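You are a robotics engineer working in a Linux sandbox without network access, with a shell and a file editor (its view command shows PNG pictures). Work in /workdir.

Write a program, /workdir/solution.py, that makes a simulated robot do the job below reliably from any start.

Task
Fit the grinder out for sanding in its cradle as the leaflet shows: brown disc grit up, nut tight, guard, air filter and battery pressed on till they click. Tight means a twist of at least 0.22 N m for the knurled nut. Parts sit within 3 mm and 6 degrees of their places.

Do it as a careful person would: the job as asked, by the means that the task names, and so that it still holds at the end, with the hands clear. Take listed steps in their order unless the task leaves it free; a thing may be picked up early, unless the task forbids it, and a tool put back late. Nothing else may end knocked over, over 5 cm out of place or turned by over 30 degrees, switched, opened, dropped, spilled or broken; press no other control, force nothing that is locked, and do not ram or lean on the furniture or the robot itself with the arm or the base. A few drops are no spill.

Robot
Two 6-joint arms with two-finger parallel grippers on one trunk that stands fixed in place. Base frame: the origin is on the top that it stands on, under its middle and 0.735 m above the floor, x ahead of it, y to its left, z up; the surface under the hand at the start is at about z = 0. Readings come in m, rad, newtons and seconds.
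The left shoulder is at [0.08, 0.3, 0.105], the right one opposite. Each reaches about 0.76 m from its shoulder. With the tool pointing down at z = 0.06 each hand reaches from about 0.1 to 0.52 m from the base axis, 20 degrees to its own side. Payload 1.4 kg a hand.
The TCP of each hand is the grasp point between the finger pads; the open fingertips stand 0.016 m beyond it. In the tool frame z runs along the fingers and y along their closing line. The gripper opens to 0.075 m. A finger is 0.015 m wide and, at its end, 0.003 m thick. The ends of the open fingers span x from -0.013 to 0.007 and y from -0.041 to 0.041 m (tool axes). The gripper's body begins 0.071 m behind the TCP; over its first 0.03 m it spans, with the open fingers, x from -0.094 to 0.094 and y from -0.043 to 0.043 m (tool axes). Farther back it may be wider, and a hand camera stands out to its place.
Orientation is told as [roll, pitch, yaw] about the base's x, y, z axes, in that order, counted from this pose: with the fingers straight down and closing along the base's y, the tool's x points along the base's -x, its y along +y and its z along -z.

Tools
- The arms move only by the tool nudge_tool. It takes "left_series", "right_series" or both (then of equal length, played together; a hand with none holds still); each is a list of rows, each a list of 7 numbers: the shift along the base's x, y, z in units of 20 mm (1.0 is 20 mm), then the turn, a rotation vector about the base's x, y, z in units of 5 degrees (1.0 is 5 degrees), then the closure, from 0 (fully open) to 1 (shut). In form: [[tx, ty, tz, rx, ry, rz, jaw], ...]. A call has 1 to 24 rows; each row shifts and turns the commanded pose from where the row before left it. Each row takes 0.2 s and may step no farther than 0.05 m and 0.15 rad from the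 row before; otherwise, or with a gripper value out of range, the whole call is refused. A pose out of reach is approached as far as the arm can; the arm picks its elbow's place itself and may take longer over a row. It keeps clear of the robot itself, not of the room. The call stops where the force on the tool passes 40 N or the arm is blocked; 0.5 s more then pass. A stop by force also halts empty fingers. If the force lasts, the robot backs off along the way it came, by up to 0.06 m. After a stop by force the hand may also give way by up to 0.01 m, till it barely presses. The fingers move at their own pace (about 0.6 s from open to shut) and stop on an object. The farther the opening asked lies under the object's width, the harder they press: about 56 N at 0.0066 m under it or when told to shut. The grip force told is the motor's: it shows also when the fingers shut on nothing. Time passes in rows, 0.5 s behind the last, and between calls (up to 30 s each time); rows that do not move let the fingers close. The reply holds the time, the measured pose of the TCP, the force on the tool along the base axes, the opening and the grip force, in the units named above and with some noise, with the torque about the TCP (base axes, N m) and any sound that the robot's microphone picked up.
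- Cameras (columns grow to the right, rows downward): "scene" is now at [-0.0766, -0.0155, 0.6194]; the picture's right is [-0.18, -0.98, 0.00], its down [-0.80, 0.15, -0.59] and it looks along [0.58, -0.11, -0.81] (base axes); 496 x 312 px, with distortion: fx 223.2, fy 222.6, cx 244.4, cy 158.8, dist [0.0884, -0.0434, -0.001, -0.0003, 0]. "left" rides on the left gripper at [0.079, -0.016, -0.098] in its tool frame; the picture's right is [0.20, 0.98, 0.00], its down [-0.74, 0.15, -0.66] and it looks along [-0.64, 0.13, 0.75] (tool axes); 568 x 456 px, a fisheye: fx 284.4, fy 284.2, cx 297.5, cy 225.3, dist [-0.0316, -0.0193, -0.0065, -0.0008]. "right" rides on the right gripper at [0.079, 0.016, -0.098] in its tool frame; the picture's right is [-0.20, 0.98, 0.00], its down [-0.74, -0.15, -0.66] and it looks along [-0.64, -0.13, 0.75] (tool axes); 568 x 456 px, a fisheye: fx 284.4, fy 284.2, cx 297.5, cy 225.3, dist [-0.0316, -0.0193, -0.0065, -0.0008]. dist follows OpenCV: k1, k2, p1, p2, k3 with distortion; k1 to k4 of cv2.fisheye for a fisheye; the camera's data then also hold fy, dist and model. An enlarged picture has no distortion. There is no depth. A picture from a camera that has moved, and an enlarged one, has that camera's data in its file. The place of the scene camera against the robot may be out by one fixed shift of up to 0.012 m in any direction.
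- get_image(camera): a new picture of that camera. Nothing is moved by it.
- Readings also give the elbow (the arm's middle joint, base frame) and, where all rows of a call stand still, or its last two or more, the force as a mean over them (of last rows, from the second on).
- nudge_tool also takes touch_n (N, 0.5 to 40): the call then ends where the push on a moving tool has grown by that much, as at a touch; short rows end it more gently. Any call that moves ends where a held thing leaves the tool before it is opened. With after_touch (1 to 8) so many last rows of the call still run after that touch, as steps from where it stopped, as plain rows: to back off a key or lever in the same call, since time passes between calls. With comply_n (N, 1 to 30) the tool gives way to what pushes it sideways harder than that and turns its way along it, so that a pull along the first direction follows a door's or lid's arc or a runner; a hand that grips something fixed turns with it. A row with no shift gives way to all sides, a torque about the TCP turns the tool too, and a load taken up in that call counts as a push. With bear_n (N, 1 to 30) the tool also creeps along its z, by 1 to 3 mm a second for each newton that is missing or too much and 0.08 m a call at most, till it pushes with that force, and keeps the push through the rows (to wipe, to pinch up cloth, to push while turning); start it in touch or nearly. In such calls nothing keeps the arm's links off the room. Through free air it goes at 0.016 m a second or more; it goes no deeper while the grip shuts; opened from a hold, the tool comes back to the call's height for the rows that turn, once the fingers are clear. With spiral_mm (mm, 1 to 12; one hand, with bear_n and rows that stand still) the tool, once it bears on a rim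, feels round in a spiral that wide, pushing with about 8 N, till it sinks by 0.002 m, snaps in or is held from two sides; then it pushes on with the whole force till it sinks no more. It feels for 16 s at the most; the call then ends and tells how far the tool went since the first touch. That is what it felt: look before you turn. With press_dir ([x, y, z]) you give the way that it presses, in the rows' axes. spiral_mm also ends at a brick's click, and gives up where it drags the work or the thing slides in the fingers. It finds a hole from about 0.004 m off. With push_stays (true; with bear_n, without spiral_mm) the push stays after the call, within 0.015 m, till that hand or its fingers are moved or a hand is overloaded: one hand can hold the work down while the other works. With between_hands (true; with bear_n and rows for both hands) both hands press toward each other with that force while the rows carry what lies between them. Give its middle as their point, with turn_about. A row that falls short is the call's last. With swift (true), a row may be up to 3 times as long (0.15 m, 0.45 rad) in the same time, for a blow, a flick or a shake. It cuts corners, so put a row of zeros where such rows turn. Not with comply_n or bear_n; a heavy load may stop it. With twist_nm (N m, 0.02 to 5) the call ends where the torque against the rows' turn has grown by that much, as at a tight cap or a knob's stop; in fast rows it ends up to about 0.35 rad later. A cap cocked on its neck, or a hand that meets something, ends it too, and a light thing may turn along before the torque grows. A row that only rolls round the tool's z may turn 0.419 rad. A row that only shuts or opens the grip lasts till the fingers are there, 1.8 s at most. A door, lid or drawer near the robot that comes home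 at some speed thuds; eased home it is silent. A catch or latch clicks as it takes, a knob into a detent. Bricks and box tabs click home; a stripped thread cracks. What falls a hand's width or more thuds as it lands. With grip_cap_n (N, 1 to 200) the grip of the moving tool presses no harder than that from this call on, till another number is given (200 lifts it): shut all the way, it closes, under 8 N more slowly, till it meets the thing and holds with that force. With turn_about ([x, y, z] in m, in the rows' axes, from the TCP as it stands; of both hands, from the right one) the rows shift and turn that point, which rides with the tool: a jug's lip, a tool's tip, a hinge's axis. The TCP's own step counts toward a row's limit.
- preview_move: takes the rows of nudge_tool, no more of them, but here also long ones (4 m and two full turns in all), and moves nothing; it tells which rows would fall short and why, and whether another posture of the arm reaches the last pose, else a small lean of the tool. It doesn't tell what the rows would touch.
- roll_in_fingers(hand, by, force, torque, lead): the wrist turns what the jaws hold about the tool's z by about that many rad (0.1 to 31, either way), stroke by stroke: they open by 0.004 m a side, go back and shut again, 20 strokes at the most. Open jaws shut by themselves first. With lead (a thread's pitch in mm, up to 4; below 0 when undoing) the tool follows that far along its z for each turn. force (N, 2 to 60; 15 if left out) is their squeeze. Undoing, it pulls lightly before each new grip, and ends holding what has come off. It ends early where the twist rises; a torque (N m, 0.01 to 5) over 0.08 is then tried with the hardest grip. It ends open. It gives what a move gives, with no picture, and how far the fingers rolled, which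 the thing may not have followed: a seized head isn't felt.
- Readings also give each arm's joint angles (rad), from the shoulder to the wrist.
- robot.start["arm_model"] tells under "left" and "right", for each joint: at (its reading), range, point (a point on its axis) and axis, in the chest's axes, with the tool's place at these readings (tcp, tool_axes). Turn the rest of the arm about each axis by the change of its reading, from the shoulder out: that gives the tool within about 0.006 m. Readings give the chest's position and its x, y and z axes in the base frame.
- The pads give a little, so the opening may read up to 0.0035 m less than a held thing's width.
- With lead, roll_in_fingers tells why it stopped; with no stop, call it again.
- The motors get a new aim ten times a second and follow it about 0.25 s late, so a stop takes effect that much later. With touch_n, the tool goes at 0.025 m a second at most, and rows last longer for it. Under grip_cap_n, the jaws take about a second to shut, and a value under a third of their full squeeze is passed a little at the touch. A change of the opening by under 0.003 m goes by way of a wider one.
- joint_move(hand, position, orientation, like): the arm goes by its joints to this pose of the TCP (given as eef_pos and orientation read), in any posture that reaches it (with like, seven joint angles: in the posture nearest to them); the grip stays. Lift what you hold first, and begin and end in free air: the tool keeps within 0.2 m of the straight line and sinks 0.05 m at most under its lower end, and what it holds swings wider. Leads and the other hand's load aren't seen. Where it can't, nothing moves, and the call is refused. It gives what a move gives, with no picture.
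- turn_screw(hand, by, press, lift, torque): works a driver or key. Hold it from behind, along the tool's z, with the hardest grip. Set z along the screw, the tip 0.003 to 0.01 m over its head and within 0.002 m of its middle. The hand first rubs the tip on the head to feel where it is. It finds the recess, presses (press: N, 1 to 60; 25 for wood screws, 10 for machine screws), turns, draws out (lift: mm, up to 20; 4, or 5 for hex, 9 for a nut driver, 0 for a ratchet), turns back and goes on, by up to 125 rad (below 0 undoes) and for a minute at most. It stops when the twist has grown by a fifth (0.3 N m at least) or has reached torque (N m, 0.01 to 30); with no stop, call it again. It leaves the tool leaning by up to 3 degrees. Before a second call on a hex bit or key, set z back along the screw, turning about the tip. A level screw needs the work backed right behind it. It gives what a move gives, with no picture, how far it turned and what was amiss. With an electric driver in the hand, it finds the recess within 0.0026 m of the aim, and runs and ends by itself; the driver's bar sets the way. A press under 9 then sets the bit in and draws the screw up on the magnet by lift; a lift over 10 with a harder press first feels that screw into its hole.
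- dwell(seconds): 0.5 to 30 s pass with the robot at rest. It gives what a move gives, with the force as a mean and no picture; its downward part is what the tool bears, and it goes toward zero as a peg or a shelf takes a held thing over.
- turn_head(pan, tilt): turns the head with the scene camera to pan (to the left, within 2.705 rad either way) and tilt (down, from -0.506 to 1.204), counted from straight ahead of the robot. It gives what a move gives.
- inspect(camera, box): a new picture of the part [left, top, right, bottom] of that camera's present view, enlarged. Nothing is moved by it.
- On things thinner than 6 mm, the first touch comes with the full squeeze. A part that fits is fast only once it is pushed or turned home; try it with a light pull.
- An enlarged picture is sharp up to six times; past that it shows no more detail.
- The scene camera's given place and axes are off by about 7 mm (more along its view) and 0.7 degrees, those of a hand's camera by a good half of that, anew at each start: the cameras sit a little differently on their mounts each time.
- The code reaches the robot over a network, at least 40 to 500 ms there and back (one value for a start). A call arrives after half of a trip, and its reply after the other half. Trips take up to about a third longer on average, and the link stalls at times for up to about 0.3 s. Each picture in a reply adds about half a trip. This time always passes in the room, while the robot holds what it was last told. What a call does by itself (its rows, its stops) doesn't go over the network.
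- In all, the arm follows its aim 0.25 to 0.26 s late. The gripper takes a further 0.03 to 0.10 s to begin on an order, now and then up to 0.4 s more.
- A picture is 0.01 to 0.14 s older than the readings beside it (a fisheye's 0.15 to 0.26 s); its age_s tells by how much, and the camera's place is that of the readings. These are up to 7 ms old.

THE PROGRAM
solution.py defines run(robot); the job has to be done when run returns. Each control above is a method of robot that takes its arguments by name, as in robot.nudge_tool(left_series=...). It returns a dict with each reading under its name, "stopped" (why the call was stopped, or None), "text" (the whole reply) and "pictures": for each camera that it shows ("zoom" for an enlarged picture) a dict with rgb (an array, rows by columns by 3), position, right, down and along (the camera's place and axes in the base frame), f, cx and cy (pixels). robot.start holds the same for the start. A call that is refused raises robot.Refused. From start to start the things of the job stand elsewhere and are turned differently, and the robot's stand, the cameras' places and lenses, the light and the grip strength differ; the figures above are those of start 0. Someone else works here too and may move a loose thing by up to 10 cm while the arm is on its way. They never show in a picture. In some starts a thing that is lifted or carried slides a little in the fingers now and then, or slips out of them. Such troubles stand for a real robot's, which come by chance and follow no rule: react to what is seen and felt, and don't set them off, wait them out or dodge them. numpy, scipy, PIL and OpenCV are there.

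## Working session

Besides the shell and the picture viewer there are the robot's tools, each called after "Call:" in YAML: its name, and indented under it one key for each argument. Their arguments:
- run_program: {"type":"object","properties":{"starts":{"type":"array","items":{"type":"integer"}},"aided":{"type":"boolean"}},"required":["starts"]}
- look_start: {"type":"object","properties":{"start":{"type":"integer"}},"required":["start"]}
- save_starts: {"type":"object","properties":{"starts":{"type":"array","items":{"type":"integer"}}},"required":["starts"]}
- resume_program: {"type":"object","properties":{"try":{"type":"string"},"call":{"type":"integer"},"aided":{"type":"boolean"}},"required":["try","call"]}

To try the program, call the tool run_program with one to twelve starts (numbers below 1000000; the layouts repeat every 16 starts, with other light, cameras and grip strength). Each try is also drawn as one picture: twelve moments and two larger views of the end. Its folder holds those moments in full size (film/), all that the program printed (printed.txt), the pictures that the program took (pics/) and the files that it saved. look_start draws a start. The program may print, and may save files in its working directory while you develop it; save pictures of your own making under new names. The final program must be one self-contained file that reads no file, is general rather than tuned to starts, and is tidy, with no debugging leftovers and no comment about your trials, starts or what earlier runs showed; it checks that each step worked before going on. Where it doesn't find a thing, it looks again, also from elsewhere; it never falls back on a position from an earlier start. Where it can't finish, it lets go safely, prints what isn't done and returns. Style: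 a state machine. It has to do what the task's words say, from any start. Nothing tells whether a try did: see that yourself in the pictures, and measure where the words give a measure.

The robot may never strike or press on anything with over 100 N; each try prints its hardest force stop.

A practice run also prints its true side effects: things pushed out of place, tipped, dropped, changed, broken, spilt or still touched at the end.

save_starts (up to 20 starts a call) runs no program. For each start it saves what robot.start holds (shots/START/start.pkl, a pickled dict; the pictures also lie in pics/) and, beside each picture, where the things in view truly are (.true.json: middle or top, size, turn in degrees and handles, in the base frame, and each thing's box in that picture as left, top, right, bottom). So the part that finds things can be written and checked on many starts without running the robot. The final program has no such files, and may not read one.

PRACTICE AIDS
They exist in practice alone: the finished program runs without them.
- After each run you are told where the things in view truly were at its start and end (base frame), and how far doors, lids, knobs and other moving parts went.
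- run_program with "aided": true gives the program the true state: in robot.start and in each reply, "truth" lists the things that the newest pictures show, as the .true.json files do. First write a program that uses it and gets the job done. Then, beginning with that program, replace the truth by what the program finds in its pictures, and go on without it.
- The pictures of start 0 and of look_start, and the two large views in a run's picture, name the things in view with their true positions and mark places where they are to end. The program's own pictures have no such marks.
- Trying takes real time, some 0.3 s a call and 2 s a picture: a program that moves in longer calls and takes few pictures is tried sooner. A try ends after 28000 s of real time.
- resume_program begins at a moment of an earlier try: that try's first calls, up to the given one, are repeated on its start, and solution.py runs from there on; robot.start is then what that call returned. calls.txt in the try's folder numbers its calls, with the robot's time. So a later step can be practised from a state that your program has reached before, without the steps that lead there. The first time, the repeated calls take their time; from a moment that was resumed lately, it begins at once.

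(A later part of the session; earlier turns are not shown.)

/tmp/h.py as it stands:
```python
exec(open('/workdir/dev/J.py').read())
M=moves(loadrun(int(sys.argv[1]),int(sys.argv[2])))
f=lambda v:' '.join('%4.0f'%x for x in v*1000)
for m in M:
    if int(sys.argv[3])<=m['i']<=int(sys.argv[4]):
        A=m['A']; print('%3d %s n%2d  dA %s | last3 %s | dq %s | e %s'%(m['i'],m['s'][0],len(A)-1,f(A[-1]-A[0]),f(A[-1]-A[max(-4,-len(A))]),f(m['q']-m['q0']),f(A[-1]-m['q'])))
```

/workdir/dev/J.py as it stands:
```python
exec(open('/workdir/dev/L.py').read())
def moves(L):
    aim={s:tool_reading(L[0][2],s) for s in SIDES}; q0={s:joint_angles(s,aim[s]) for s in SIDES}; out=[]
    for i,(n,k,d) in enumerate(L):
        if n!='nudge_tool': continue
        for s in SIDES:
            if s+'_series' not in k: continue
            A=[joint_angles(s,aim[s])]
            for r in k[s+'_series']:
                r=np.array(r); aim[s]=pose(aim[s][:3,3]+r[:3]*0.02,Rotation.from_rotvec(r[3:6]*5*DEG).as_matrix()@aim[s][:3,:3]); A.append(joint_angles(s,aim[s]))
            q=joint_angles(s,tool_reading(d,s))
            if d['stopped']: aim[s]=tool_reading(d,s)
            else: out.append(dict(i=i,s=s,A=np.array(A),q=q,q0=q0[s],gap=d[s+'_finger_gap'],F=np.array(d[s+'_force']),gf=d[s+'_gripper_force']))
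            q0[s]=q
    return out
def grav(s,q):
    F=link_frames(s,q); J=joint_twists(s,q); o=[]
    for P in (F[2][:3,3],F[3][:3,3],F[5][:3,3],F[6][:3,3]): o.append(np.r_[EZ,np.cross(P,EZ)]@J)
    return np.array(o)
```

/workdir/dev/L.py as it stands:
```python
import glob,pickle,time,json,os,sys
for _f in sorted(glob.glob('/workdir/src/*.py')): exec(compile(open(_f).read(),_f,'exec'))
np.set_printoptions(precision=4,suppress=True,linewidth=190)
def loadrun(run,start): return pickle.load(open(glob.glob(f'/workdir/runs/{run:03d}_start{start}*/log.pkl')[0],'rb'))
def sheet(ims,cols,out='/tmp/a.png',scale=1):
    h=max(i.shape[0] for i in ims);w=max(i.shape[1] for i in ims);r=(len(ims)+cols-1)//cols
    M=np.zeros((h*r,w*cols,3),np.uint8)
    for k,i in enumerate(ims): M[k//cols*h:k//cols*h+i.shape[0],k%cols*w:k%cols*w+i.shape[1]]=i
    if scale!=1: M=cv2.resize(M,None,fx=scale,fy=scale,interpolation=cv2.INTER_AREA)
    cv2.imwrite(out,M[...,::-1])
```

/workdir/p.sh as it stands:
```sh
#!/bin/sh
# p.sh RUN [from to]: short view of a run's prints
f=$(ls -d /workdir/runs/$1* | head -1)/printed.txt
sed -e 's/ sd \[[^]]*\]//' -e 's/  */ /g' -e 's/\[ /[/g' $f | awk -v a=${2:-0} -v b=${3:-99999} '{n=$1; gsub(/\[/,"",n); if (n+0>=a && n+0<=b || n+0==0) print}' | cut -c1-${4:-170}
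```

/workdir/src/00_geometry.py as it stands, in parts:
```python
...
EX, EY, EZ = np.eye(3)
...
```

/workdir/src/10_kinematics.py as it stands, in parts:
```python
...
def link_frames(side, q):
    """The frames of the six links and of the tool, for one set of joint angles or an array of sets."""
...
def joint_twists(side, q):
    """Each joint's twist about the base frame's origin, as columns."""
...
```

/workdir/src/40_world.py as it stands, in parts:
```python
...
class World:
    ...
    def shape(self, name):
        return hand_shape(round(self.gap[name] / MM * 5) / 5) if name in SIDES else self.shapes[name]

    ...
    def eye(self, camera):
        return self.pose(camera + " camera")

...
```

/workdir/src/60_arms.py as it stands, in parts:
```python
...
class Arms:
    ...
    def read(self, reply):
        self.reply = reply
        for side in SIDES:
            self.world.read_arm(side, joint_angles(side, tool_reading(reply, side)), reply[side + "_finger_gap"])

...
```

View /workdir/runs/025_start4/film.png

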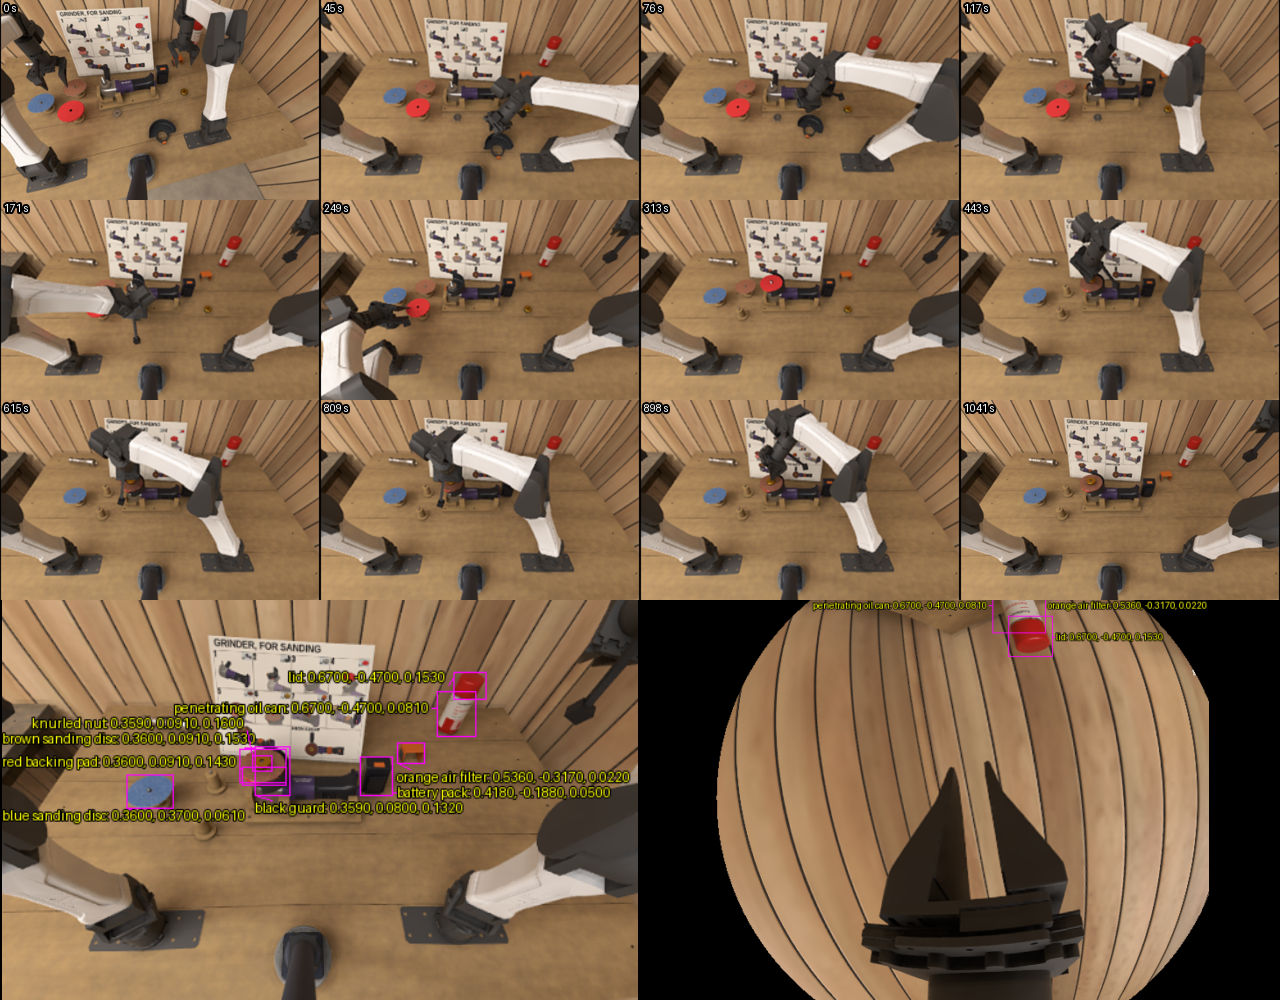

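```bash
cd /workdir; ./p.sh 025 170 400 230 | grep -v "track\|observe" | sed -e 's/ off \[[^]]*\] lean [-0-9.]* yaw [-0-9.]*//' -e "s/\['nut'\] //" | grep -v "== screw" | cut -c1-150 | head -150
```

```text
[0 0s] == survey ['guard'] left TRUE [118. -108. 27.] z0 tilt 0 yaw 0.0 gap 75.2 F [-0.7 0.1 0.3]
[170 537s] == carry right TRUE [305. -289. 56.] z48 tilt 1 yaw 118.0 gap 38.8 F [0.9 1.2 -5.1]
[174 556s] seat TRUE [357. 88. 200.] z193 tilt 1 yaw 179.0 gap 38.8 F [-4.9 -8.3 -7. ]
[174 556s] == align right TRUE [357. 88. 200.] z193 tilt 1 yaw 179.0 gap 38.8 F [-4.9 -8.3 -7. ]
[177 568s] seat TRUE [363. 91. 177.] z170 tilt 0 yaw 178.0 gap 38.8 F [6.4 9. 4.6]
[178 574s] settle miss [3.3 -4.1 1.6]
[179 581s] settle miss [-1.7 0. 4. ]
[180 587s] settle miss [0.4 0.6 -0.5]
[181 590s] seat TRUE [359. 90. 178.] z171 tilt 1 yaw 178.0 gap 38.8 F [5.2 7.4 3.1]
[181 590s] == insert right TRUE [359. 90. 178.] z171 tilt 1 yaw 178.0 gap 38.8 F [5.2 7.4 3.1]
[184 604s] seat TRUE [360. 90. 169.] z162 tilt 0 yaw 178.0 gap 38.8 F [4.6 7.5 5.5]
[184 604s] == release right TRUE [360. 90. 169.] z162 tilt 0 yaw 178.0 gap 38.8 F [4.6 7.5 5.5]
[186 613s] == reach_nut right TRUE [360. 90. 169.] z162 tilt 0 yaw 178.0 gap 52.8 F [-1.3 0.5 -4. ]
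[189 622s] on_seat ('right', np.float64(0.16078027729156347)) True TRUE [360. 90. 169.] z162 tilt 0 yaw 178.0 gap 56.1 F [-2. 0.4 0.4]
[192 628s] on_seat ('right', 0.161) False TRUE [360. 90. 169.] z162 tilt 0 yaw 178.0 gap 56.1 F [-4.8 -4.1 -3.6]
[194 639s] settle miss [1.9 0.9 -5.6]
[196 657s] twist 0.20 raw 0.13 hand [-0. -0.6 155.2] TRUE [360. 90. 169.] z162 tilt 0 yaw 71.0 gap 39.1 F [-1. -9.4 -2.4]
[200 682s] twist 0.22 raw 0.13 hand [-0. -3.7 165.6] TRUE [360. 90. 168.] z161 tilt 0 yaw -39.0 gap 38.8 F [-3.1 -9.2 0. ]
[204 721s] twist 0.17 raw 0.11 hand [-0.2 -0.2 160.7] TRUE [360. 90. 168.] z161 tilt 0 yaw -148.0 gap 39.9 F [-3. -9.5 -0.9]
[208 756s] twist 0.16 raw 0.11 hand [-0.4 0.5 162.3] TRUE [360. 90. 167.] z160 tilt 0 yaw 105.0 gap 38.6 F [-2.2 -8.2 0. ]
[212 781s] twist 0.18 raw 0.11 hand [-0.1 -1.2 162.5] TRUE [360. 90. 167.] z160 tilt 0 yaw -5.0 gap 39.7 F [-2.5 -9.8 -0.1]
[216 801s] twist 0.17 raw 0.10 hand [-0.2 -0.7 161.5] TRUE [360. 90. 166.] z160 tilt 0 yaw -111.0 gap 39.0 F [-2.5 -9.4 0.3]
[220 823s] twist 0.21 raw 0.15 hand [-0.3 -0.9 160.5] TRUE [359. 90. 166.] z159 tilt 0 yaw 138.0 gap 38.7 F [-2.6 -8.3 0.2]
[224 859s] twist 0.17 raw 0.10 hand [-0.1 -0.2 161.9] TRUE [359. 90. 165.] z159 tilt 0 yaw 27.0 gap 39.7 F [-2.7 -10.5 0. ]
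[228 891s] twist 0.16 raw 0.11 hand [-0.4 1.2 161.6] TRUE [359. 90. 165.] z158 tilt 0 yaw -74.0 gap 38.5 F [-2.6 -9.2 0.2]
[232 921s] twist 0.20 raw 0.14 hand [-0.2 -0.7 162.1] TRUE [359. 90. 164.] z158 tilt 0 yaw 176.0 gap 39.5 F [-3.7 -8.6 0.2]
[236 946s] twist 0.17 raw 0.13 hand [-0.2 1.7 161.5] TRUE [359. 90. 164.] z157 tilt 0 yaw 76.0 gap 38.4 F [-2.4 -8.5 0.9]
[240 965s] twist 0.21 raw 0.15 hand [0. -1.4 161.5] TRUE [359. 90. 164.] z157 tilt 0 yaw -34.0 gap 39.5 F [-2.5 -8.6 -0.3]
[244 998s] twist 0.17 raw 0.10 hand [0.2 -2.2 161.3] TRUE [359. 90. 163.] z156 tilt 0 yaw -141.0 gap 39.3 F [-3.1 -8.8 -0.1]
[248 1030s] twist 0.23 raw 0.16 hand [0. -1.2 161.7] TRUE [359. 90. 163.] z156 tilt 0 yaw 108.0 gap 38.6 F [-2.6 -9. -0.9]
[252 1062s] twist 0.21 raw 0.14 hand [-0.3 -1.7 162.5] TRUE [359. 90. 162.] z155 tilt 0 yaw -1.0 gap 39.9 F [-1.6 -8.7 -0.4]
[256 1093s] twist 0.21 raw 0.14 hand [0.1 -0.8 160.4] TRUE [359. 90. 162.] z155 tilt 0 yaw -104.0 gap 38.6 F [-3.2 -9.6 0.6]
[260 1115s] twist 0.17 raw 0.11 hand [-0.1 -0.6 161.9] TRUE [359. 90. 161.] z155 tilt 0 yaw 146.0 gap 39.3 F [-2.6 -8.9 0.3]
[264 1159s] twist 0.20 raw 0.12 hand [-0.1 -1.9 159.9] TRUE [359. 90. 161.] z154 tilt 0 yaw 45.0 gap 38.5 F [-3.1 -10.5 0.2]
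[268 1199s] twist 0.22 raw 0.14 hand [0. -1.4 161.3] TRUE [359. 90. 160.] z154 tilt 0 yaw -66.0 gap 39.2 F [-2.3 -9.9 0.3]
[272 1235s] twist 0.18 raw 0.12 hand [-0.3 0.5 158.9] TRUE [359. 90. 160.] z153 tilt 0 yaw -164.0 gap 38.2 F [-1.8 -9.7 0.2]
[276 1259s] PLAY stopped in row 19 (right hand): the held thing left the tool; the commanded pose is now the measured one ['stopped in row 19 (right h
[276 1259s] SETBACK the hand was stopped at the nut
Setback: the hand was stopped at the nut.
[276 1259s] == take_stock right TRUE [359. 90. 160.] z153 tilt 0 yaw 173.0 gap 21.5 F [0.9 6.3 6.1]
[279 1266s] == reach_nut right TRUE [359. 90. 160.] z153 tilt 0 yaw 173.0 gap 26.4 F [-3.4 -9.6 -5.8]
[282 1272s] on_seat ('right', np.float64(0.1607785736482106)) False TRUE [359. 90. 160.] z153 tilt 0 yaw 173.0 gap 56.5 F [3.4 3.7 2.4]
[285 1282s] on_seat ('right', np.float64(0.15270427811159815)) True TRUE [359. 90. 160.] z153 tilt 0 yaw 173.0 gap 56.5 F [5.3 3.4 3.6]
[287 1291s] settle miss [-2.1 -0.6 3.7]
[289 1303s] PLAY stopped in row 12 (right hand): the held thing left the tool; the commanded pose is now the measured one ['stopped in row 12 (right h
[289 1303s] SETBACK the hand was stopped at the nut
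Setback: the hand was stopped at the nut.
[289 1303s] == take_stock right TRUE [359. 90. 160.] z153 tilt 0 yaw 173.0 gap 24.1 F [-3.6 -3.9 -3.5]
[292 1313s] == reach_nut right TRUE [359. 90. 160.] z153 tilt 0 yaw 173.0 gap 29.5 F [-4.3 -5.7 -5.6]
[295 1329s] on_seat ('right', np.float64(0.15282617690926753)) True TRUE [359. 90. 160.] z153 tilt 0 yaw 173.0 gap 56.3 F [2. 0.4 -0.6]
[298 1344s] on_seat ('right', np.float64(0.15394814661673747)) True TRUE [359. 90. 160.] z153 tilt 0 yaw 173.0 gap 56.3 F [-6.3 -3.6 -3.8]
[300 1358s] settle miss [0.4 -1.3 -5.5]
[302 1382s] twist 0.23 raw 0.02 hand [2.2 -14.9 157.5] TRUE [365. 91. 160.] z152 tilt 3 yaw 139.0 gap 27.0 F [-4.8 -10.6 -6. ]
[305 1396s] SETBACK the nut is not between the fingers
Setback: the nut is not between the fingers.
[305 1396s] == take_stock right TRUE [359. 90. 160.] z153 tilt 0 yaw 139.0 gap 0.2 F [-8.2 -6.7 -5.3]
[309 1408s] == reach_nut right TRUE [359. 90. 160.] z153 tilt 0 yaw 139.0 gap 5.7 F [5.6 5.6 3.9]
[312 1413s] on_seat ('right', np.float64(0.1523159574884625)) True TRUE [359. 90. 160.] z153 tilt 0 yaw 139.0 gap 55.5 F [7.4 5.9 4.4]
[315 1421s] on_seat ('right', np.float64(0.1527096018142294)) False TRUE [359. 90. 160.] z153 tilt 0 yaw 139.0 gap 55.5 F [-0.1 -0.4 0.2]
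[317 1426s] settle miss [-0.8 0.4 -5.6]
[319 1442s] PLAY stopped in row 17 (right hand): the held thing left the tool; the commanded pose is now the measured one ['stopped in row 17 (right h
[319 1442s] SETBACK the hand was stopped at the nut
Setback: the hand was stopped at the nut.
[319 1442s] == take_stock right TRUE [365. 92. 160.] z152 tilt 2 yaw 139.0 gap 8.4 F [0.9 4.6 5.6]
[321 1452s] == reach_nut right TRUE [359. 91. 160.] z153 tilt 0 yaw 139.0 gap 21.8 F [1. 1.1 -1.8]
[324 1461s] on_seat ('right', np.float64(0.1519976344912132)) True TRUE [359. 91. 160.] z153 tilt 0 yaw 139.0 gap 56.0 F [-3.7 -2.8 -0.8]
[327 1470s] on_seat ('right', np.float64(0.15246906406239147)) True TRUE [359. 91. 160.] z153 tilt 0 yaw 139.0 gap 56.0 F [0.8 -0.9 1.5]
[329 1483s] settle miss [2.8 1.1 -6.1]
[331 1510s] twist 0.47 raw 0.33 hand [0.7 -12.2 156.1] TRUE [361. 91. 160.] z153 tilt 1 yaw 137.0 gap 37.3 F [-3.3 -8.3 -6.1]
[334 1526s] SETBACK the nut is not between the fingers
Setback: the nut is not between the fingers.
[334 1526s] == take_stock right TRUE [359. 91. 160.] z153 tilt 0 yaw 137.0 gap 0.0 F [-4.3 -3.9 -1.3]
[338 1540s] == reach_nut right TRUE [359. 91. 160.] z153 tilt 0 yaw 137.0 gap 5.9 F [2.5 2.8 0.4]
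[341 1545s] on_seat ('right', np.float64(0.1519667211671965)) True TRUE [359. 91. 160.] z153 tilt 0 yaw 137.0 gap 56.2 F [-8.2 -6.4 -5.4]
[344 1554s] on_seat ('right', np.float64(0.15233687305443028)) False TRUE [359. 91. 160.] z153 tilt 0 yaw 137.0 gap 56.2 F [2.3 0.7 2.1]
[346 1557s] settle miss [3.1 4.4 -4.3]
[348 1565s] PLAY stopped in row 21 (right hand): the held thing left the tool; the commanded pose is now the measured one ['stopped in row 21 (right h
[348 1565s] SETBACK the hand was stopped at the nut
Setback: the hand was stopped at the nut.
[348 1565s] == take_stock right TRUE [359. 91. 160.] z153 tilt 0 yaw 137.0 gap 2.8 F [3.4 8. 4.8]
[351 1570s] == reach_nut right TRUE [359. 91. 160.] z153 tilt 0 yaw 137.0 gap 8.3 F [-2.8 -8.7 -6.1]
[354 1577s] on_seat ('right', np.float64(0.1521427649942375)) True TRUE [359. 91. 160.] z153 tilt 0 yaw 137.0 gap 55.7 F [-6.2 -3.2 -4.5]
[357 1585s] on_seat ('right', np.float64(0.15261500447542775)) False TRUE [359. 91. 160.] z153 tilt 0 yaw 137.0 gap 55.7 F [-1.5 -2.5 -0.6]
[359 1595s] settle miss [4.1 3.5 -4.7]
[361 1616s] PLAY stopped in row 17 (right hand): the held thing left the tool; the commanded pose is now the measured one ['stopped in row 17 (right h
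[361 1616s] SETBACK the hand was stopped at the nut
Setback: the hand was stopped at the nut.
[361 1616s] == take_stock right TRUE [365. 92. 160.] z152 tilt 3 yaw 136.0 gap 6.6 F [1.9 6.2 6.5]
[363 1627s] == reach_nut right TRUE [360. 91. 160.] z153 tilt 0 yaw 136.0 gap 21.0 F [1.3 -0.1 -3.7]
[366 1637s] on_seat ('right', np.float64(0.15237178348693478)) True TRUE [360. 91. 160.] z153 tilt 0 yaw 136.0 gap 55.9 F [3.7 1.9 0.3]
[369 1645s] on_seat ('right', np.float64(0.15272553200779657)) True TRUE [360. 91. 160.] z153 tilt 0 yaw 136.0 gap 55.9 F [-5.3 -6.3 -5.2]
[371 1657s] settle miss [2.2 1.6 -5.7]
[373 1676s] twist 0.48 raw 0.33 hand [2.2 -10.1 156.8] TRUE [363. 91. 160.] z153 tilt 2 yaw 132.0 gap 36.5 F [-4.4 -10.1 -6. ]
[376 1689s] SETBACK the nut is not between the fingers
Setback: the nut is not between the fingers.
[376 1689s] == take_stock right TRUE [359. 91. 160.] z153 tilt 0 yaw 133.0 gap 0.0 F [-8.4 -7. -4.7]
[380 1703s] == reach_nut right TRUE [359. 91. 160.] z153 tilt 0 yaw 133.0 gap 6.1 F [6.8 6.5 5.9]
[383 1707s] on_seat ('right', np.float64(0.1523479188057618)) True TRUE [359. 91. 160.] z153 tilt 0 yaw 133.0 gap 55.9 F [-8.8 -6.6 -7.1]
[386 1713s] on_seat ('right', np.float64(0.15230357550165177)) False TRUE [359. 91. 160.] z153 tilt 0 yaw 133.0 gap 55.9 F [3.4 1.8 3.5]
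[388 1717s] settle miss [-1.8 -0.9 -0.9]
[390 1723s] PLAY stopped in row 14 (right hand): the held thing left the tool; the commanded pose is now the measured one ['stopped in row 14 (right h
[390 1723s] SETBACK the hand was stopped at the nut
Setback: the hand was stopped at the nut.
[390 1723s] == give_up right TRUE [359. 91. 160.] z153 tilt 0 yaw 133.0 gap 12.2 F [-0.5 0.8 -0.7]
Not done: knurled nut, air filter, battery.
```

```bash
cd /workdir; grep -l "twist_nm\|roll_in_fingers" runs/*/calls.txt dev/*.py /tmp/*.py; grep -c "twist_nm" runs/*/calls.txt | grep -v ":0"; sed -n 270,292p runs/025*/calls.txt | cut -c1-200; for r in 017 018 019 020 021 022; do echo R $r; tail -12 runs/$r*/printed.txt | cut -c1-200; done
```

```text
270 714.8 s nudge_tool
271 716.8 s nudge_tool
272 722.1 s nudge_tool
273 723.1 s nudge_tool
274 728.1 s nudge_tool
275 730.2 s nudge_tool
276 734.5 s nudge_tool
277 735.6 s nudge_tool
278 741.3 s nudge_tool
279 743.7 s nudge_tool
280 749.3 s nudge_tool
281 751.5 s nudge_tool
282 751.6 s inspect
283 753.0 s inspect
284 755.6 s nudge_tool
285 755.7 s inspect
286 758.3 s inspect
287 762.7 s nudge_tool
288 765.0 s nudge_tool
289 768.0 s nudge_tool
290 769.4 s nudge_tool
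291 774.9 s nudge_tool
292 776.7 s nudge_tool
R 017
[150  286s]     track right nut q0.64 n115 d [-0.13 -0.02 -0.12] [ 0.07  0.23 -0.02]
[150  286s]   seat  off [ 1.73  1.04 33.49] sd [0.33 0.21 0.29] lean 0.7 yaw 150.2 TRUE [360.  88. 193.] z186 tilt 1 yaw 7.0 gap 38.9 F [4.4 3.6 3. ]
[150  286s] == align ['nut'] right  off [ 1.73  1.04 33.49] sd [0.33 0.21 0.29] lean 0.7 yaw 150.2 TRUE [360.  88. 193.] z186 tilt 1 yaw 7.0 gap 38.9 F [4.4 3.6 3. ]
[152  294s]     track right grinder q0.68 n39 d [-0.87  0.03  0.29] [-1.1  -0.06  0.05]
[152  294s]     track right nut q0.65 n115 d [-0.12 -0.   -0.02] [ 0.03  0.09 -0.02]
[153  297s]     track scene grinder q0.78 n88 d [ 0.91 -0.44 -0.06] [ 0.53  0.03 -0.34]
[153  297s]     track scene nut q0.78 n58 d [ 0.21  0.19 -0.17] [-0.13 -0.1   0.07]
[153  297s]   seat  off [ 0.32 -0.41 25.9 ] sd [0.39 0.25 0.32] lean 0.8 yaw 149.6 TRUE [359.  90. 185.] z178 tilt 1 yaw 7.0 gap 38.9 F [6.8 7.5 4.6]
[157  310s]     track right grinder q0.00 n0 d [0. 0. 0.] [0. 0. 0.]
[157  311s]     track right nut q0.62 n116 d [-0.06  0.    0.03] [ 0.05 -0.   -0.01]
[157  311s]   seat  off [-0.5   0.38 11.61] sd [0.94 1.37 1.08] lean 0.3 yaw 149.7 TRUE [360.  90. 170.] z164 tilt 0 yaw 7.0 gap 38.9 F [7.  7.9 4.8]
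[157  311s] == insert ['nut'] right  off [-0.5   0.38 11.61] sd [0.94 1.37 1.08] lean 0.3 yaw 149.7 TRUE [360.  90. 170.] z164 tilt 0 yaw 7.0 gap 38.9 F [7.  7.9 4.8]
R 018
                            ~~~~~~~~~~~~~^^^^^^^^^
  File "solution.py", line 1994, in script
    J.look_at_seat('scene')
    ~~~~~~~~~~~~~~^^^^^^^^^
  File "solution.py", line 1940, in f
    r=f0(s,*a,**k); show(s,a,k,r); return r
  File "solution.py", line 1716, in look_at_seat
    self.check_hold()
    ~~~~~~~~~~~~~~~^^
  File "solution.py", line 1707, in check_hold
    raise Setback(f"the {self.part.title} is not in the hand")
<run_path>.Setback: the knurled nut is not in the hand
R 019
[183  149s]     track scene grinder q0.82 n75 d [-0.08 -0.08 -0.05] [-0.01 -0.    0.04]
[183  149s]     observe scene disc q0.79 n44 d [ 0.04  0.08 -0.06] [-0.02 -0.04 -0.02]
[183  150s]     observe scene nut q0.78 n129 d [-0.04  0.28 -0.79] [-0.09 -0.05 -0.02]
[183  150s] 0.15930947594736553
[184  152s] shut hand [ -0.15   0.33 158.95] yaw 115.8 lean 0.4 gap 39.2 nut [360.  90. 167.] 14.0 0 disc -150.0 -0.09 7.6
[185  162s] cw hand [ -0.2    0.85 157.83] yaw -3.7 lean 0.3 gap 39.1 nut [360.  90. 167.] -107.0 0 disc -150.0 0.11 10.6
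[186  165s] open hand [  0.34   0.44 158.24] yaw -4.1 lean 0.4 gap 55.6 nut [360.  90. 167.] -107.0 0 disc -150.0 0.01 0.1
[187  173s] back hand [ -0.69   0.3  157.99] yaw 115.2 lean 0.0 gap 55.6 nut [360.  90. 167.] -107.0 0 disc -149.0 -0.06 0.1
[188  174s]     track scene grinder q0.81 n76 d [-0.02 -0.05 -0.03] [ 0.   -0.    0.04]
[188  175s]     observe scene disc q0.77 n42 d [ 0.1   0.1  -0.07] [-0.02 -0.02 -0.02]
[188  175s]     observe scene nut q0.78 n125 d [-0.02  0.3  -0.66] [ 0.11  0.04 -0.07]
[188  175s] 0.15865412923639727
R 020
[224  556s] cw 22 hand [ -0.36   1.37 154.12] yaw -3.1 gap 38.4 nut 161.0 -108.0 disc 155.0 0.11 13.8
[226  583s] back hand [ -0.19  -0.49 154.3 ] yaw 115.1 gap 56.4 nut 161.0 -108.0 disc -90.0 -0.08 0.4
[227  586s]     track scene grinder q0.79 n78 d [-0.07  0.05 -0.  ] [-0.01 -0.03  0.05]
[227  586s]     observe scene disc q0.74 n43 d [0.01 0.16 0.05] [-0.07 -0.   -0.03]
[227  586s]     observe scene nut q0.79 n126 d [-0.01  0.19 -1.99] [ 0.14 -0.02 -0.15]
[227  586s] 0.15263557099243155 0.153
[228  615s] cw 22 hand [  0.36   1.77 154.19] yaw -3.1 gap 38.4 nut 161.0 132.0 disc 156.0 0.14 12.3
[230  634s] back hand [ -0.75  -0.73 154.23] yaw 115.1 gap 56.4 nut 160.0 131.0 disc -89.0 -0.1 0.0
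[231  636s]     track scene grinder q0.80 n75 d [-0.04  0.06 -0.02] [ 0.01 -0.01  0.03]
[231  637s]     observe scene disc q0.78 n42 d [0.11 0.14 0.02] [-0.06  0.03 -0.02]
[231  637s]     observe scene nut q0.77 n129 d [-0.07  0.28 -0.81] [ 0.1   0.09 -0.07]
[231  637s] 0.15178577536838675
R 021
[242  584s] tight hand [ -1.45   4.36 156.5 ] yaw 113.2 lag 3.9 gap 37.9 nut 160.0 10.0 disc 137.0 G -90.0 0.44 56.3
[243  589s] tight hand [ -3.01   5.63 156.5 ] yaw 108.9 lag 3.3 gap 37.9 nut 160.0 5.0 disc 137.0 G -90.0 0.61 55.7
[244  594s] tight hand [ -2.3    5.63 156.53] yaw 105.1 lag 4.6 gap 37.9 nut 160.0 1.0 disc 137.0 G -90.0 0.76 55.6
[245  600s] tight hand [ -2.13   6.13 156.38] yaw 100.8 lag 5.3 gap 38.2 nut 160.0 -2.0 disc 137.0 G -90.0 0.99 56.0
[246  605s] tight hand [ -1.64   6.42 156.27] yaw 96.7 lag 6.2 gap 38.2 nut 160.0 -5.0 disc 137.0 G -90.0 1.18 56.3
[247  611s] tight hand [ -0.89   7.72 156.59] yaw 92.4 lag 6.8 gap 38.3 nut 160.0 -6.0 disc 136.0 G -90.0 1.27 55.8
[248  616s] tight hand [ -0.19   8.98 156.23] yaw 87.6 lag 7.1 gap 38.5 nut 160.0 -8.0 disc 136.0 G -90.0 1.21 55.9
[249  620s] tight hand [  0.72  10.77 156.44] yaw 82.3 lag 6.8 gap 38.3 nut 160.0 -8.0 disc 136.0 G -91.0 0.83 55.6
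[250  624s] tight hand [  2.59  13.39 157.01] yaw 74.5 lag 4.0 gap 37.2 nut 160.0 -8.0 disc 136.0 G -91.0 0.55 53.2
[251  627s] tight hand [  3.41  14.07 156.95] yaw 70.6 lag 5.1 gap 37.0 nut 160.0 -8.0 disc 136.0 G -91.0 0.74 51.7
[252  631s]   PLAY stopped in row 4 (left hand): the held thing left the tool; the commanded pose is now the measured one ['stopped in row 4 (left hand): the held thing left the tool; the commanded po
[252  631s] tight hand [ 15.34  21.74 163.55] yaw 61.4 lag -1.1 gap 0.1 nut 160.0 -7.0 disc 137.0 G -90.0 -0.02 41.1
R 022
[ 10   27s] == approach ['filter'] left  TRUE [257.  81.  22.] z0 tilt 0 yaw 110.0 gap 75.1 F [-0.8 -0.9 -1.1]
[ 13   44s]     observe right grinder q0.68 n136 d [-8.25 -7.67  7.94] [1.12 1.06 3.38]
[ 13   44s]     observe right pad q0.80 n85 d [3.   1.44 0.21] [ 0.68 -0.5  -0.29]
[ 13   44s]     observe right filter q0.82 n120 d [0.25 1.07 0.98] [ 0.42  0.12 -0.06]
[ 13   44s]     track right filter q0.82 n120 d [0.04 0.03 0.02] [ 0.03 -0.01  0.01]
[ 13   44s] == grasp ['filter'] right  TRUE [257.  81.  22.] z0 tilt 0 yaw 110.0 gap 74.9 F [-0.9 -2.2  1.1]
[ 15   51s]     track right filter q0.85 n124 d [0.46 0.5  0.81] [-0.03 -0.09 -0.09]
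[ 17   54s] == lift ['filter'] right  TRUE [258.  82.  22.] z0 tilt 0 yaw 110.0 gap 56.3 F [ 0.9 -0.8  3.7]
[ 19   59s]     track right filter q0.84 n127 d [-2.41  0.67 -3.78] [0.48 0.79 0.26]
[ 19   59s] == carry ['filter'] right  TRUE [255.  79.  71.] z49 tilt 1 yaw 110.0 gap 56.3 F [ 0.6 -0.4 -3.1]
[ 19   60s] SETBACK no clear way was found
no clear way was found
```

```bash
cd /workdir; python3 /tmp/h.py 25 4 36 50; echo; python3 /tmp/h.py 25 4 171 204;  echo; python3 /tmp/h.py 25 4 279 300
```

```text
 37 r n21  dA   78  510 -1123   58  639 1253 | last3   11   72 -109  -35   92  179 | dq   80  463 -1127  101  640 1248 | e    3   17  -22  -23   10   24
 40 r n24  dA  -38    2  223 -130  -62  -46 | last3   -3    4   23  -18   -5   -3 | dq  -27    6  193 -131  -37  -12 | e   -7   13    8  -22  -15  -10
 41 r n 3  dA   -2    3   16  -12   -3   -2 | last3   -2    3   16  -12   -3   -2 | dq   -0    2    5   -7   -0   -0 | e   -9   14   18  -27  -18  -11
 44 r n14  dA    1  -83  127  -99   15   15 | last3   -2   -3   14  -11   -5   -6 | dq    3  -20  117  -91   11   20 | e  -11  -49   29  -34  -14  -16
 45 r n12  dA    6  -32   10   -7    5  -11 | last3   -2   -3   14  -11   -5   -6 | dq    3  -41   21  -12   12  -14 | e   -8  -40   18  -29  -21  -12
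 46 r n13  dA    3   10  -11    5   -7    4 | last3   -2   -3   14  -11   -5   -6 | dq    1    0  -13    6   -8    6 | e   -6  -31   20  -29  -20  -15
 47 r n13  dA    2   10    2   -0    0   -2 | last3   -2   -3   14  -11   -5   -6 | dq    2    4   -1   -2    2   -4 | e   -6  -25   23  -28  -21  -13
 49 r n11  dA   -1   -2   66  -54    1    0 | last3   -0   -0   14  -11    0    0 | dq    0   -1   69  -56   -2   -5 | e   -7  -26   20  -25  -18   -8

171 r n24  dA  658  787 -1247  466  -81 -126 | last3   96  115 -153   33  -12  -18 | dq  640  770 -1276  479  -89 -130 | e    3    1    1   -3  -12  -18
172 r n 8  dA  225  269 -356   78  -29  -43 | last3   64   77 -102   22   -8  -12 | dq  223  266 -363   87  -28  -39 | e    4    3    8  -12  -12  -23
175 r n15  dA  -25  -65  135 -114   -6   35 | last3   -1   -5   15  -11   -1    1 | dq  -12   -6  101  -85   -3    1 | e   -8  -56   43  -40  -15   11
178 r n14  dA   -4  -41   60  -38    3   -2 | last3   -2   -4   13  -10   -4    5 | dq   -6  -51   71  -43    3    3 | e   -6  -46   31  -36  -15    6
179 r n16  dA   10   10  -11    6   -3   -1 | last3   -2   -4   13  -10   -4    5 | dq   15    2  -11    8    2   -4 | e  -12  -37   31  -38  -20    9
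180 r n15  dA   -5    9    0   -2   -5    3 | last3   -2   -4   13  -10   -4    5 | dq   -4   10    1   -4   -4    6 | e  -12  -39   31  -35  -21    6
182 r n12  dA   -2  -20   74  -54   -1  -34 | last3   -0   -4   14  -10   -0   -1 | dq   -4  -18   66  -53   -6   -7 | e  -11  -41   39  -36  -16  -21
185 r n 1  dA    0    0    0    0    0    0 | last3    0    0    0    0    0    0 | dq    0   -7   21  -23   -0   -0 | e  -11  -34   18  -13  -16  -21
186 r n17  dA   -8  -51 -102  154   -9   -8 | last3   -1   -7  -11   17   -1   -1 | dq   -8  -41  -90  141  -10   -8 | e  -11  -44    6   -1  -15  -21
187 r n12  dA -103  285 -367  301 -507 -902 | last3   20   95  -69   82   25  -35 | dq -114  242 -399  313 -523 -902 | e    1   -1   38  -13    1  -21
188 r n 7  dA  -25    5   76  -53  -39   33 | last3   -2    2   15   -5   -3    1 | dq  -13    4   79  -44  -15    9 | e  -10   -0   35  -21  -23    3
191 r n 8  dA   20   31  -58   73   37  -30 | last3    3   10   -7   11    4   -2 | dq    9   25  -46   53    6   -5 | e    1    6   23   -1    9  -22
194 r n17  dA    5  -69  179 -138    8   -0 | last3    2   -5   15  -10    3   -4 | dq    3  -21  144 -103    7    3 | e    3  -42   59  -36   10  -26
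195 r n 1  dA    0    0    0    0    0    0 | last3    0    0    0    0    0    0 | dq    2  -11   20  -10   -2   -7 | e    1  -31   39  -26   12  -19
196 r n22  dA  288   -5   13    1 1195 2013 | last3   11   79 -138  133   50  139 | dq  283  -38   61  -52 1191 1975 | e    5    3   -9   27   16   19
197 r n 1  dA    0    0    0    0    0    0 | last3    0    0    0    0    0    0 | dq    0   -1  -17   29   -1   15 | e    5    4    8   -3   17    4
198 r n22  dA -307   27  -54   48 -1224 -2017 | last3   -9   80 -141  131  -43 -129 | dq -291   13  -44   34 -1185 -1986 | e  -12   18   -2   11  -22  -27
199 r n 1  dA    0    0    0    0    0    0 | last3    0    0    0    0    0    0 | dq   -4   22  -38   22   -2  -15 | e   -8   -4   35  -12  -20  -12
200 r n22  dA  311   -2   27  -38 1222 2016 | last3   11   80 -138  133   50  139 | dq  304  -33   58  -53 1196 1976 | e   -0   27    4    4    7   28
201 r n 1  dA    0    0    0    0    0    0 | last3    0    0    0    0    0    0 | dq    0   19  -15   13    3   22 | e   -0    8   19   -9    4    6
202 r n22  dA -306   27  -54   47 -1224 -2018 | last3   -9   80 -141  131  -43 -128 | dq -297   15  -20   15 -1199 -1984 | e  -10   21  -15   23  -21  -27
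203 r n 1  dA    0    0    0    0    0    0 | last3    0    0    0    0    0    0 | dq   -2   17  -31   26   -2  -12 | e   -8    4   16   -3  -19  -15
204 r n22  dA  308  -24   42  -35 1225 2018 | last3   11   80 -139  134   51  140 | dq  292  -40   67  -61 1198 1974 | e    8   19   -9   23    7   29

279 r n 9  dA    4   14  -60   48    2    4 | last3    1    4  -15   12    0    1 | dq    2    9  -50   46   -3    1 | e   11   40  -57   46   28   40
280 r n21  dA -277  142 -190  211 -1112 -1711 | last3    7  110  -62   95   20   -4 | dq -266  194 -299  291 -1101 -1691 | e    1  -12   52  -34   18   20
281 r n 8  dA  -27  -54   72  -72   11   74 | last3   -2   -6   12  -10    4   14 | dq  -14   11   -2   -3    8   38 | e  -12  -77  126 -104   21   55
284 r n 7  dA   25   41   36  -18   11    4 | last3    2    3   13   -7    4    2 | dq   10    9   83  -53   10   14 | e    2  -45   80  -69   22   46
287 r n15  dA    1  -76   76  -46   -0   -1 | last3    2   -5   15  -10    3    4 | dq    4  -51   76  -43    4    4 | e   -1  -70   79  -72   18   41
288 r n 1  dA    0    0    0    0    0    0 | last3    0    0    0    0    0    0 | dq    1  -10   21  -19    4   -2 | e   -1  -60   58  -53   14   42
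290 r n 1  dA    0    0    0    0    0    0 | last3    0    0    0    0    0    0 | dq   -2    0   -4   12  -26  -42 | e    2   -0    4  -12   26   42
291 r n24  dA   -1   -4 -134  114   18   41 | last3   -0    5  -23   18   -0   -0 | dq  -10   -3 -137  113   -5   19 | e   11   -1    7  -12   48   64
292 r n 6  dA   -0    8  -38   29   -0   -0 | last3   -0    3  -15   12   -0   -0 | dq    0    1  -35   30    0   -0 | e   11    6    4  -12   48   64
293 r n13  dA -133  326 -488  476 -494 -875 | last3  -18   64  -92   87  -75 -143 | dq -117  383 -605  555 -435 -861 | e   -5  -51  122  -92  -11   50
294 r n12  dA   36  -49  110  -95    1   70 | last3    3   -3   15  -11    0    8 | dq   24  -25  141 -101   -6   40 | e    7  -75   91  -86   -4   80
297 r n13  dA  -24   82  -99   97   38  -32 | last3   -1    8  -11   10    3  -30 | dq  -14   65 -142  115    6   -5 | e   -3  -58  134 -104   29   54
300 r n20  dA   -2  -89  230 -175   11    0 | last3   -2   -5   15  -10    3   -4 | dq    3  -85  272 -190    2    5 | e   -8  -62   93  -90   37   49
```

```bash
cd /workdir; python3 /tmp/h.py 25 4 272 280; cat > /tmp/a.py <<'EOF'
exec(open('/workdir/dev/J.py').read())
L=loadrun(25,4)
for i in (275,276,277,278): print(i,L[i][0],{k:(v if k[-6:]!='series' else len(v)) for k,v in L[i][1].items()}); print(L[i][2]['text'] if i==276 else [l for l in L[i][2]['text'].split('\n') if l.startswith(('right_eef','right_ori','right_for','right_joint'))])
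print(L[276][2].keys())
EOF
python3 /tmp/a.py
```

```text
272 r n22  dA  309  -42   82  -60 1228 2024 | last3   11   80 -140  134   51  141 | dq  291  -73  136 -115 1206 1980 | e    9   26  -23   39    5   29
273 r n 1  dA    0    0    0    0    0    0 | last3    0    0    0    0    0    0 | dq    4    1   -2   23   -1   15 | e    5   25  -21   16    6   14
274 r n22  dA -306   27  -54   47 -1224 -2018 | last3  -10   82 -145  135  -44 -132 | dq -289   44  -89   62 -1194 -1980 | e  -12    8   14    0  -24  -24
275 r n 1  dA    0    0    0    0    0    0 | last3    0    0    0    0    0    0 | dq   -5   16  -28   20   -4  -14 | e   -7   -8   42  -20  -20  -10
277 r n 1  dA    0    0    0    0    0    0 | last3    0    0    0    0    0    0 | dq   -1   -1    3  -13  -12  -19 | e    1    1   -3   13   12   19
278 r n24  dA   20   37 -156  148   13   17 | last3    1    5  -23   18    1    1 | dq   12    3 -112  116    2   -0 | e    9   35  -47   45   23   37
279 r n 9  dA    4   14  -60   48    2    4 | last3    1    4  -15   12    0    1 | dq    2    9  -50   46   -3    1 | e   11   40  -57   46   28   40
280 r n21  dA -277  142 -190  211 -1112 -1711 | last3    7  110  -62   95   20   -4 | dq -266  194 -299  291 -1101 -1691 | e    1  -12   52  -34   18   20
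275 nudge_tool {'right_series': 1, 'grip_cap_n': 12}
['right_eef_pos: [0.3574, 0.0915, 0.1883]', 'right_orientation: [-0.054, -0.729, 1.92]', 'right_force: [-0.3, 0.2, 1.6]', 'right_joint angles: [0.785, 0.665, 0.0, 0.754, 1.304, 0.951, -0.977]']
276 nudge_tool {'right_series': 21}
clock: 734.5
left_eef_pos: [0.3587, 0.47, 0.3821]
left_orientation: [0.033, -0.983, 0.474]
left_force: [-0.1, 0.8, 0.1]
left_wrist_torque: [0.02, 0.03, 0.01]
left_finger_gap: 0.0084
left_gripper_force: 0.0
left_joint angles: [-0.515, -0.094, 0.0, 1.087, 1.164, 1.571, -0.023]
left_elbow: [0.0542, 0.3009, 0.3673]
right_eef_pos: [0.3543, 0.1057, 0.1984]
right_orientation: [0.15, -0.771, 0.124]
right_force: [0.9, 6.3, 6.1]
right_wrist_torque: [-0.12, 0.02, -0.09]
right_finger_gap: 0.0215
right_gripper_force: 0.2
right_joint angles: [1.045, 0.475, 0.0, 1.073, 0.946, 2.047, 0.698]
right_elbow: [0.1291, -0.1754, 0.336]
right joints allow a turn about the tool's z of: [1.396, -2.793]
chest position: [-0.0001, -0.0002, 0.1052]
chest axes: [[1.0, 0.0, 0.0], [0.0, 1.0, 0.0], [0.0, 0.0, 1.0]]
head pan, tilt: [-0.002, 0.948]
stopped in row 19 (right hand): the held thing left the tool; the commanded pose is now the measured one
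277 nudge_tool {'right_series': 1}
['right_eef_pos: [0.3545, 0.1079, 0.1987]', 'right_orientation: [0.152, -0.773, 0.143]', 'right_force: [2.1, 6.7, 5.4]', 'right_joint angles: [1.045, 0.473, 0.0, 1.075, 0.935, 2.037, 0.679]']
278 nudge_tool {'right_series': 24}
['right_eef_pos: [0.3453, 0.103, 0.2238]', 'right_orientation: [0.143, -0.77, 0.16]', 'right_force: [-3.5, -8.7, -7.0]', 'right_joint angles: [1.056, 0.475, 0.0, 0.963, 1.051, 2.035, 0.677]']
dict_keys(['stopped', 'text', 'clock', 'left_eef_pos', 'left_orientation', 'left_force', 'left_wrist_torque', 'left_finger_gap', 'left_gripper_force', 'left_joint angles', 'left_elbow', 'right_eef_pos', 'right_orientation', 'right_force', 'right_wrist_torque', 'right_finger_gap', 'right_gripper_force', 'right_joint angles', 'right_elbow', "right joints allow a turn about the tool's z of", 'chest position', 'chest axes', 'head pan, tilt', 'stopped in row 19 (right hand)', 'truth', 'pictures'])
```

```bash
cd /workdir; cat > /tmp/a.py <<'EOF'
exec(open('/workdir/dev/J.py').read())
np.set_printoptions(precision=1,suppress=True,linewidth=200)
def feats(s,q):
    F=link_frames(s,q); J=joint_twists(s,q)
    # point masses: mid upper arm, elbow, wrist, hand
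    P=[(F[1][:3,3]+F[2][:3,3])/2,F[2][:3,3],(F[2][:3,3]+F[3][:3,3])/2,F[3][:3,3],F[4][:3,3],(F[5][:3,3]+F[6][:3,3])/2]
    m=[1.0,0.5,0.8,0.4,0.4,0.8]; first=[1,1,2,2,3,5]; t=np.zeros(6)
    for p,mm,f in zip(P,m,first):
        w=np.r_[EZ,np.cross(p,EZ)]@J*mm*9.81; w[f+1:]=0; t+=w
    return t
D={}
for run,st in [(25,4),(24,7)]+[(r,2) for r in range(9,24)]:
    try: L=loadrun(run,st); M=moves(L)
    except Exception as e: continue
    if st==2 and run not in (9,10,11,22,23): continue
    stop=min([i for i,(n,k,d) in enumerate(L) if d.get('stopped')]+[999])
    for m in M:
        if m['i']>stop or len(m['A'])<5 or (run==25 and m['i']>194): continue
        A=m['A']
        for j in range(6):
            # length of the last monotonic run of the aim
            d=np.diff(A[:,j]); sg=np.sign(A[-1,j]-A[-4,j]); k=len(d)
            while k>0 and d[k-1]*sg>-0.0005: k-=1
            if abs(A[-1,j]-A[k,j])>(0.08 if k else 0.03) and (k or (m['q']-m['q0'])[j]*sg>0.015):
                D.setdefault((st,m['s'],j),[]).append((A[-1,j]-m['q'][j],sg,feats(m['s'],m['q'])[j],m['i'],abs(A[-1,j]-A[-2,j]),run))
for key in sorted(D,key=lambda k:(k[2],k[0],k[1])):
    X=np.array(D[key]); 
    if len(X)<8: continue
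    e,sg,g=X[:,0]*1000,X[:,1],X[:,2]
    B=np.c_[g,sg,sg*np.abs(g)] if key[2] in(1,2,3) else np.c_[g,sg] if key[2] else np.c_[sg]
    w=np.ones(len(e))
    for _ in range(20):
        c=np.linalg.solve(B.T@(B*w[:,None])+1e-3*np.eye(B.shape[1]),B.T@(w*e)); r=e-B@c; w=1/np.sqrt(1+(r/4)**2)
    print(key,len(e),'coef',c,'|g|',np.percentile(np.abs(g),[10,90]),'res',np.percentile(np.abs(r),[50,80,95]))
pickle.dump(D,open('/tmp/D.pkl','wb'))
EOF
python3 /tmp/a.py
```

```text
(2, 'left', 0) 9 coef [6.8] |g| [0. 0.] res [2.  2.9 3.5]
(2, 'right', 0) 19 coef [9.5] |g| [0. 0.] res [ 7.  20.7 25.2]
(4, 'left', 0) 24 coef [6.2] |g| [0. 0.] res [ 3.1  6.4 10.2]
(4, 'right', 0) 13 coef [4.] |g| [0. 0.] res [3.4 5.8 9. ]
(7, 'left', 0) 52 coef [8.2] |g| [0. 0.] res [ 6.5  9.8 18.1]
(7, 'right', 0) 40 coef [5.7] |g| [0. 0.] res [2.2 5.4 8.1]
(2, 'left', 1) 9 coef [0.2 4.1 3. ] |g| [1.6 5.8] res [3.6 4.2 8.3]
(2, 'right', 1) 24 coef [-1.5 14.1  1.5] |g| [3.3 9.5] res [14.7 26.9 39.4]
(4, 'left', 1) 29 coef [-0.1 10.2  1.4] |g| [1.3 4.2] res [ 4.1  8.6 15.1]
(4, 'right', 1) 24 coef [1.9 9.  1.6] |g| [ 1.6 10.1] res [ 4.3  7.2 10.2]
(7, 'left', 1) 64 coef [0.4 7.3 1.7] |g| [2.6 9.6] res [ 5.6 12.1 20.2]
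(7, 'right', 1) 44 coef [0.2 5.9 2.3] |g| [3.4 9.4] res [ 4.3  7.9 10.8]
(2, 'left', 2) 36 coef [  0.8 -28.8   8.6] |g| [5.3 5.5] res [ 6.4 10.3 12.8]
(2, 'right', 2) 43 coef [-3.6 71.  -9.9] |g| [4.9 5.4] res [26.8 63.6 90.2]
(4, 'left', 2) 31 coef [ 0.2 33.8 -2.5] |g| [4.6 5.8] res [3.9 6.5 8.9]
(4, 'right', 2) 35 coef [ -1.3 -87.6  19.7] |g| [4.9 5.6] res [10.8 17.  29.8]
(7, 'left', 2) 83 coef [ -1.  -25.1   8.3] |g| [4.5 5.4] res [ 5.1 11.1 23.7]
(7, 'right', 2) 51 coef [1.3 7.8 1.9] |g| [4.5 5.6] res [ 5.7  9.6 15.2]
(2, 'left', 3) 17 coef [ 0.5  1.2 17.4] |g| [0.7 1.4] res [ 4.1  9.5 11.5]
(2, 'right', 3) 40 coef [ 46.2  32.9 -29.4] |g| [0.2 0.9] res [ 28.2  79.  114.1]
(4, 'left', 3) 46 coef [ 6.6  7.9 21.7] |g| [0.5 1.2] res [ 7.3 12.9 22.8]
(4, 'right', 3) 36 coef [12.2 14.2  1.5] |g| [0.2 0.8] res [ 6.4 14.1 20.3]
(7, 'left', 3) 92 coef [11.5 11.3  9.1] |g| [0.  1.1] res [ 6.  15.  62.4]
(7, 'right', 3) 51 coef [-0.  15.1  1.2] |g| [0.  1.1] res [ 4.2  9.4 12.1]
(2, 'right', 4) 16 coef [-47.1  15.2] |g| [0.  0.3] res [ 9.3 30.1 52.5]
(4, 'left', 4) 20 coef [ 9.4 18. ] |g| [0.  0.4] res [3.6 6.9 8.9]
(4, 'right', 4) 9 coef [39.7 12.1] |g| [0.  0.2] res [2.8 3.6 4.2]
(7, 'left', 4) 51 coef [24.1 17.7] |g| [0.  0.2] res [ 4.5  9.9 18.1]
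(7, 'right', 4) 36 coef [31.2 16.2] |g| [0.  0.2] res [2.5 5.8 8. ]
(2, 'left', 5) 10 coef [40.7 15. ] |g| [0.  0.2] res [ 1.9  9.4 15.5]
(2, 'right', 5) 20 coef [117.9  13.6] |g| [0. 0.] res [10.  24.9 30.1]
(4, 'left', 5) 23 coef [54.7 15. ] |g| [0.  0.2] res [ 4.6  6.7 11. ]
(4, 'right', 5) 13 coef [45.7 17.4] |g| [0. 0.] res [5.4 7.9 9.6]
(7, 'left', 5) 56 coef [-43.4  16. ] |g| [0.  0.1] res [ 7.9 12.5 19. ]
(7, 'right', 5) 39 coef [-115.2   18.1] |g| [0. 0.] res [ 8.1 11.3 14.9]
```

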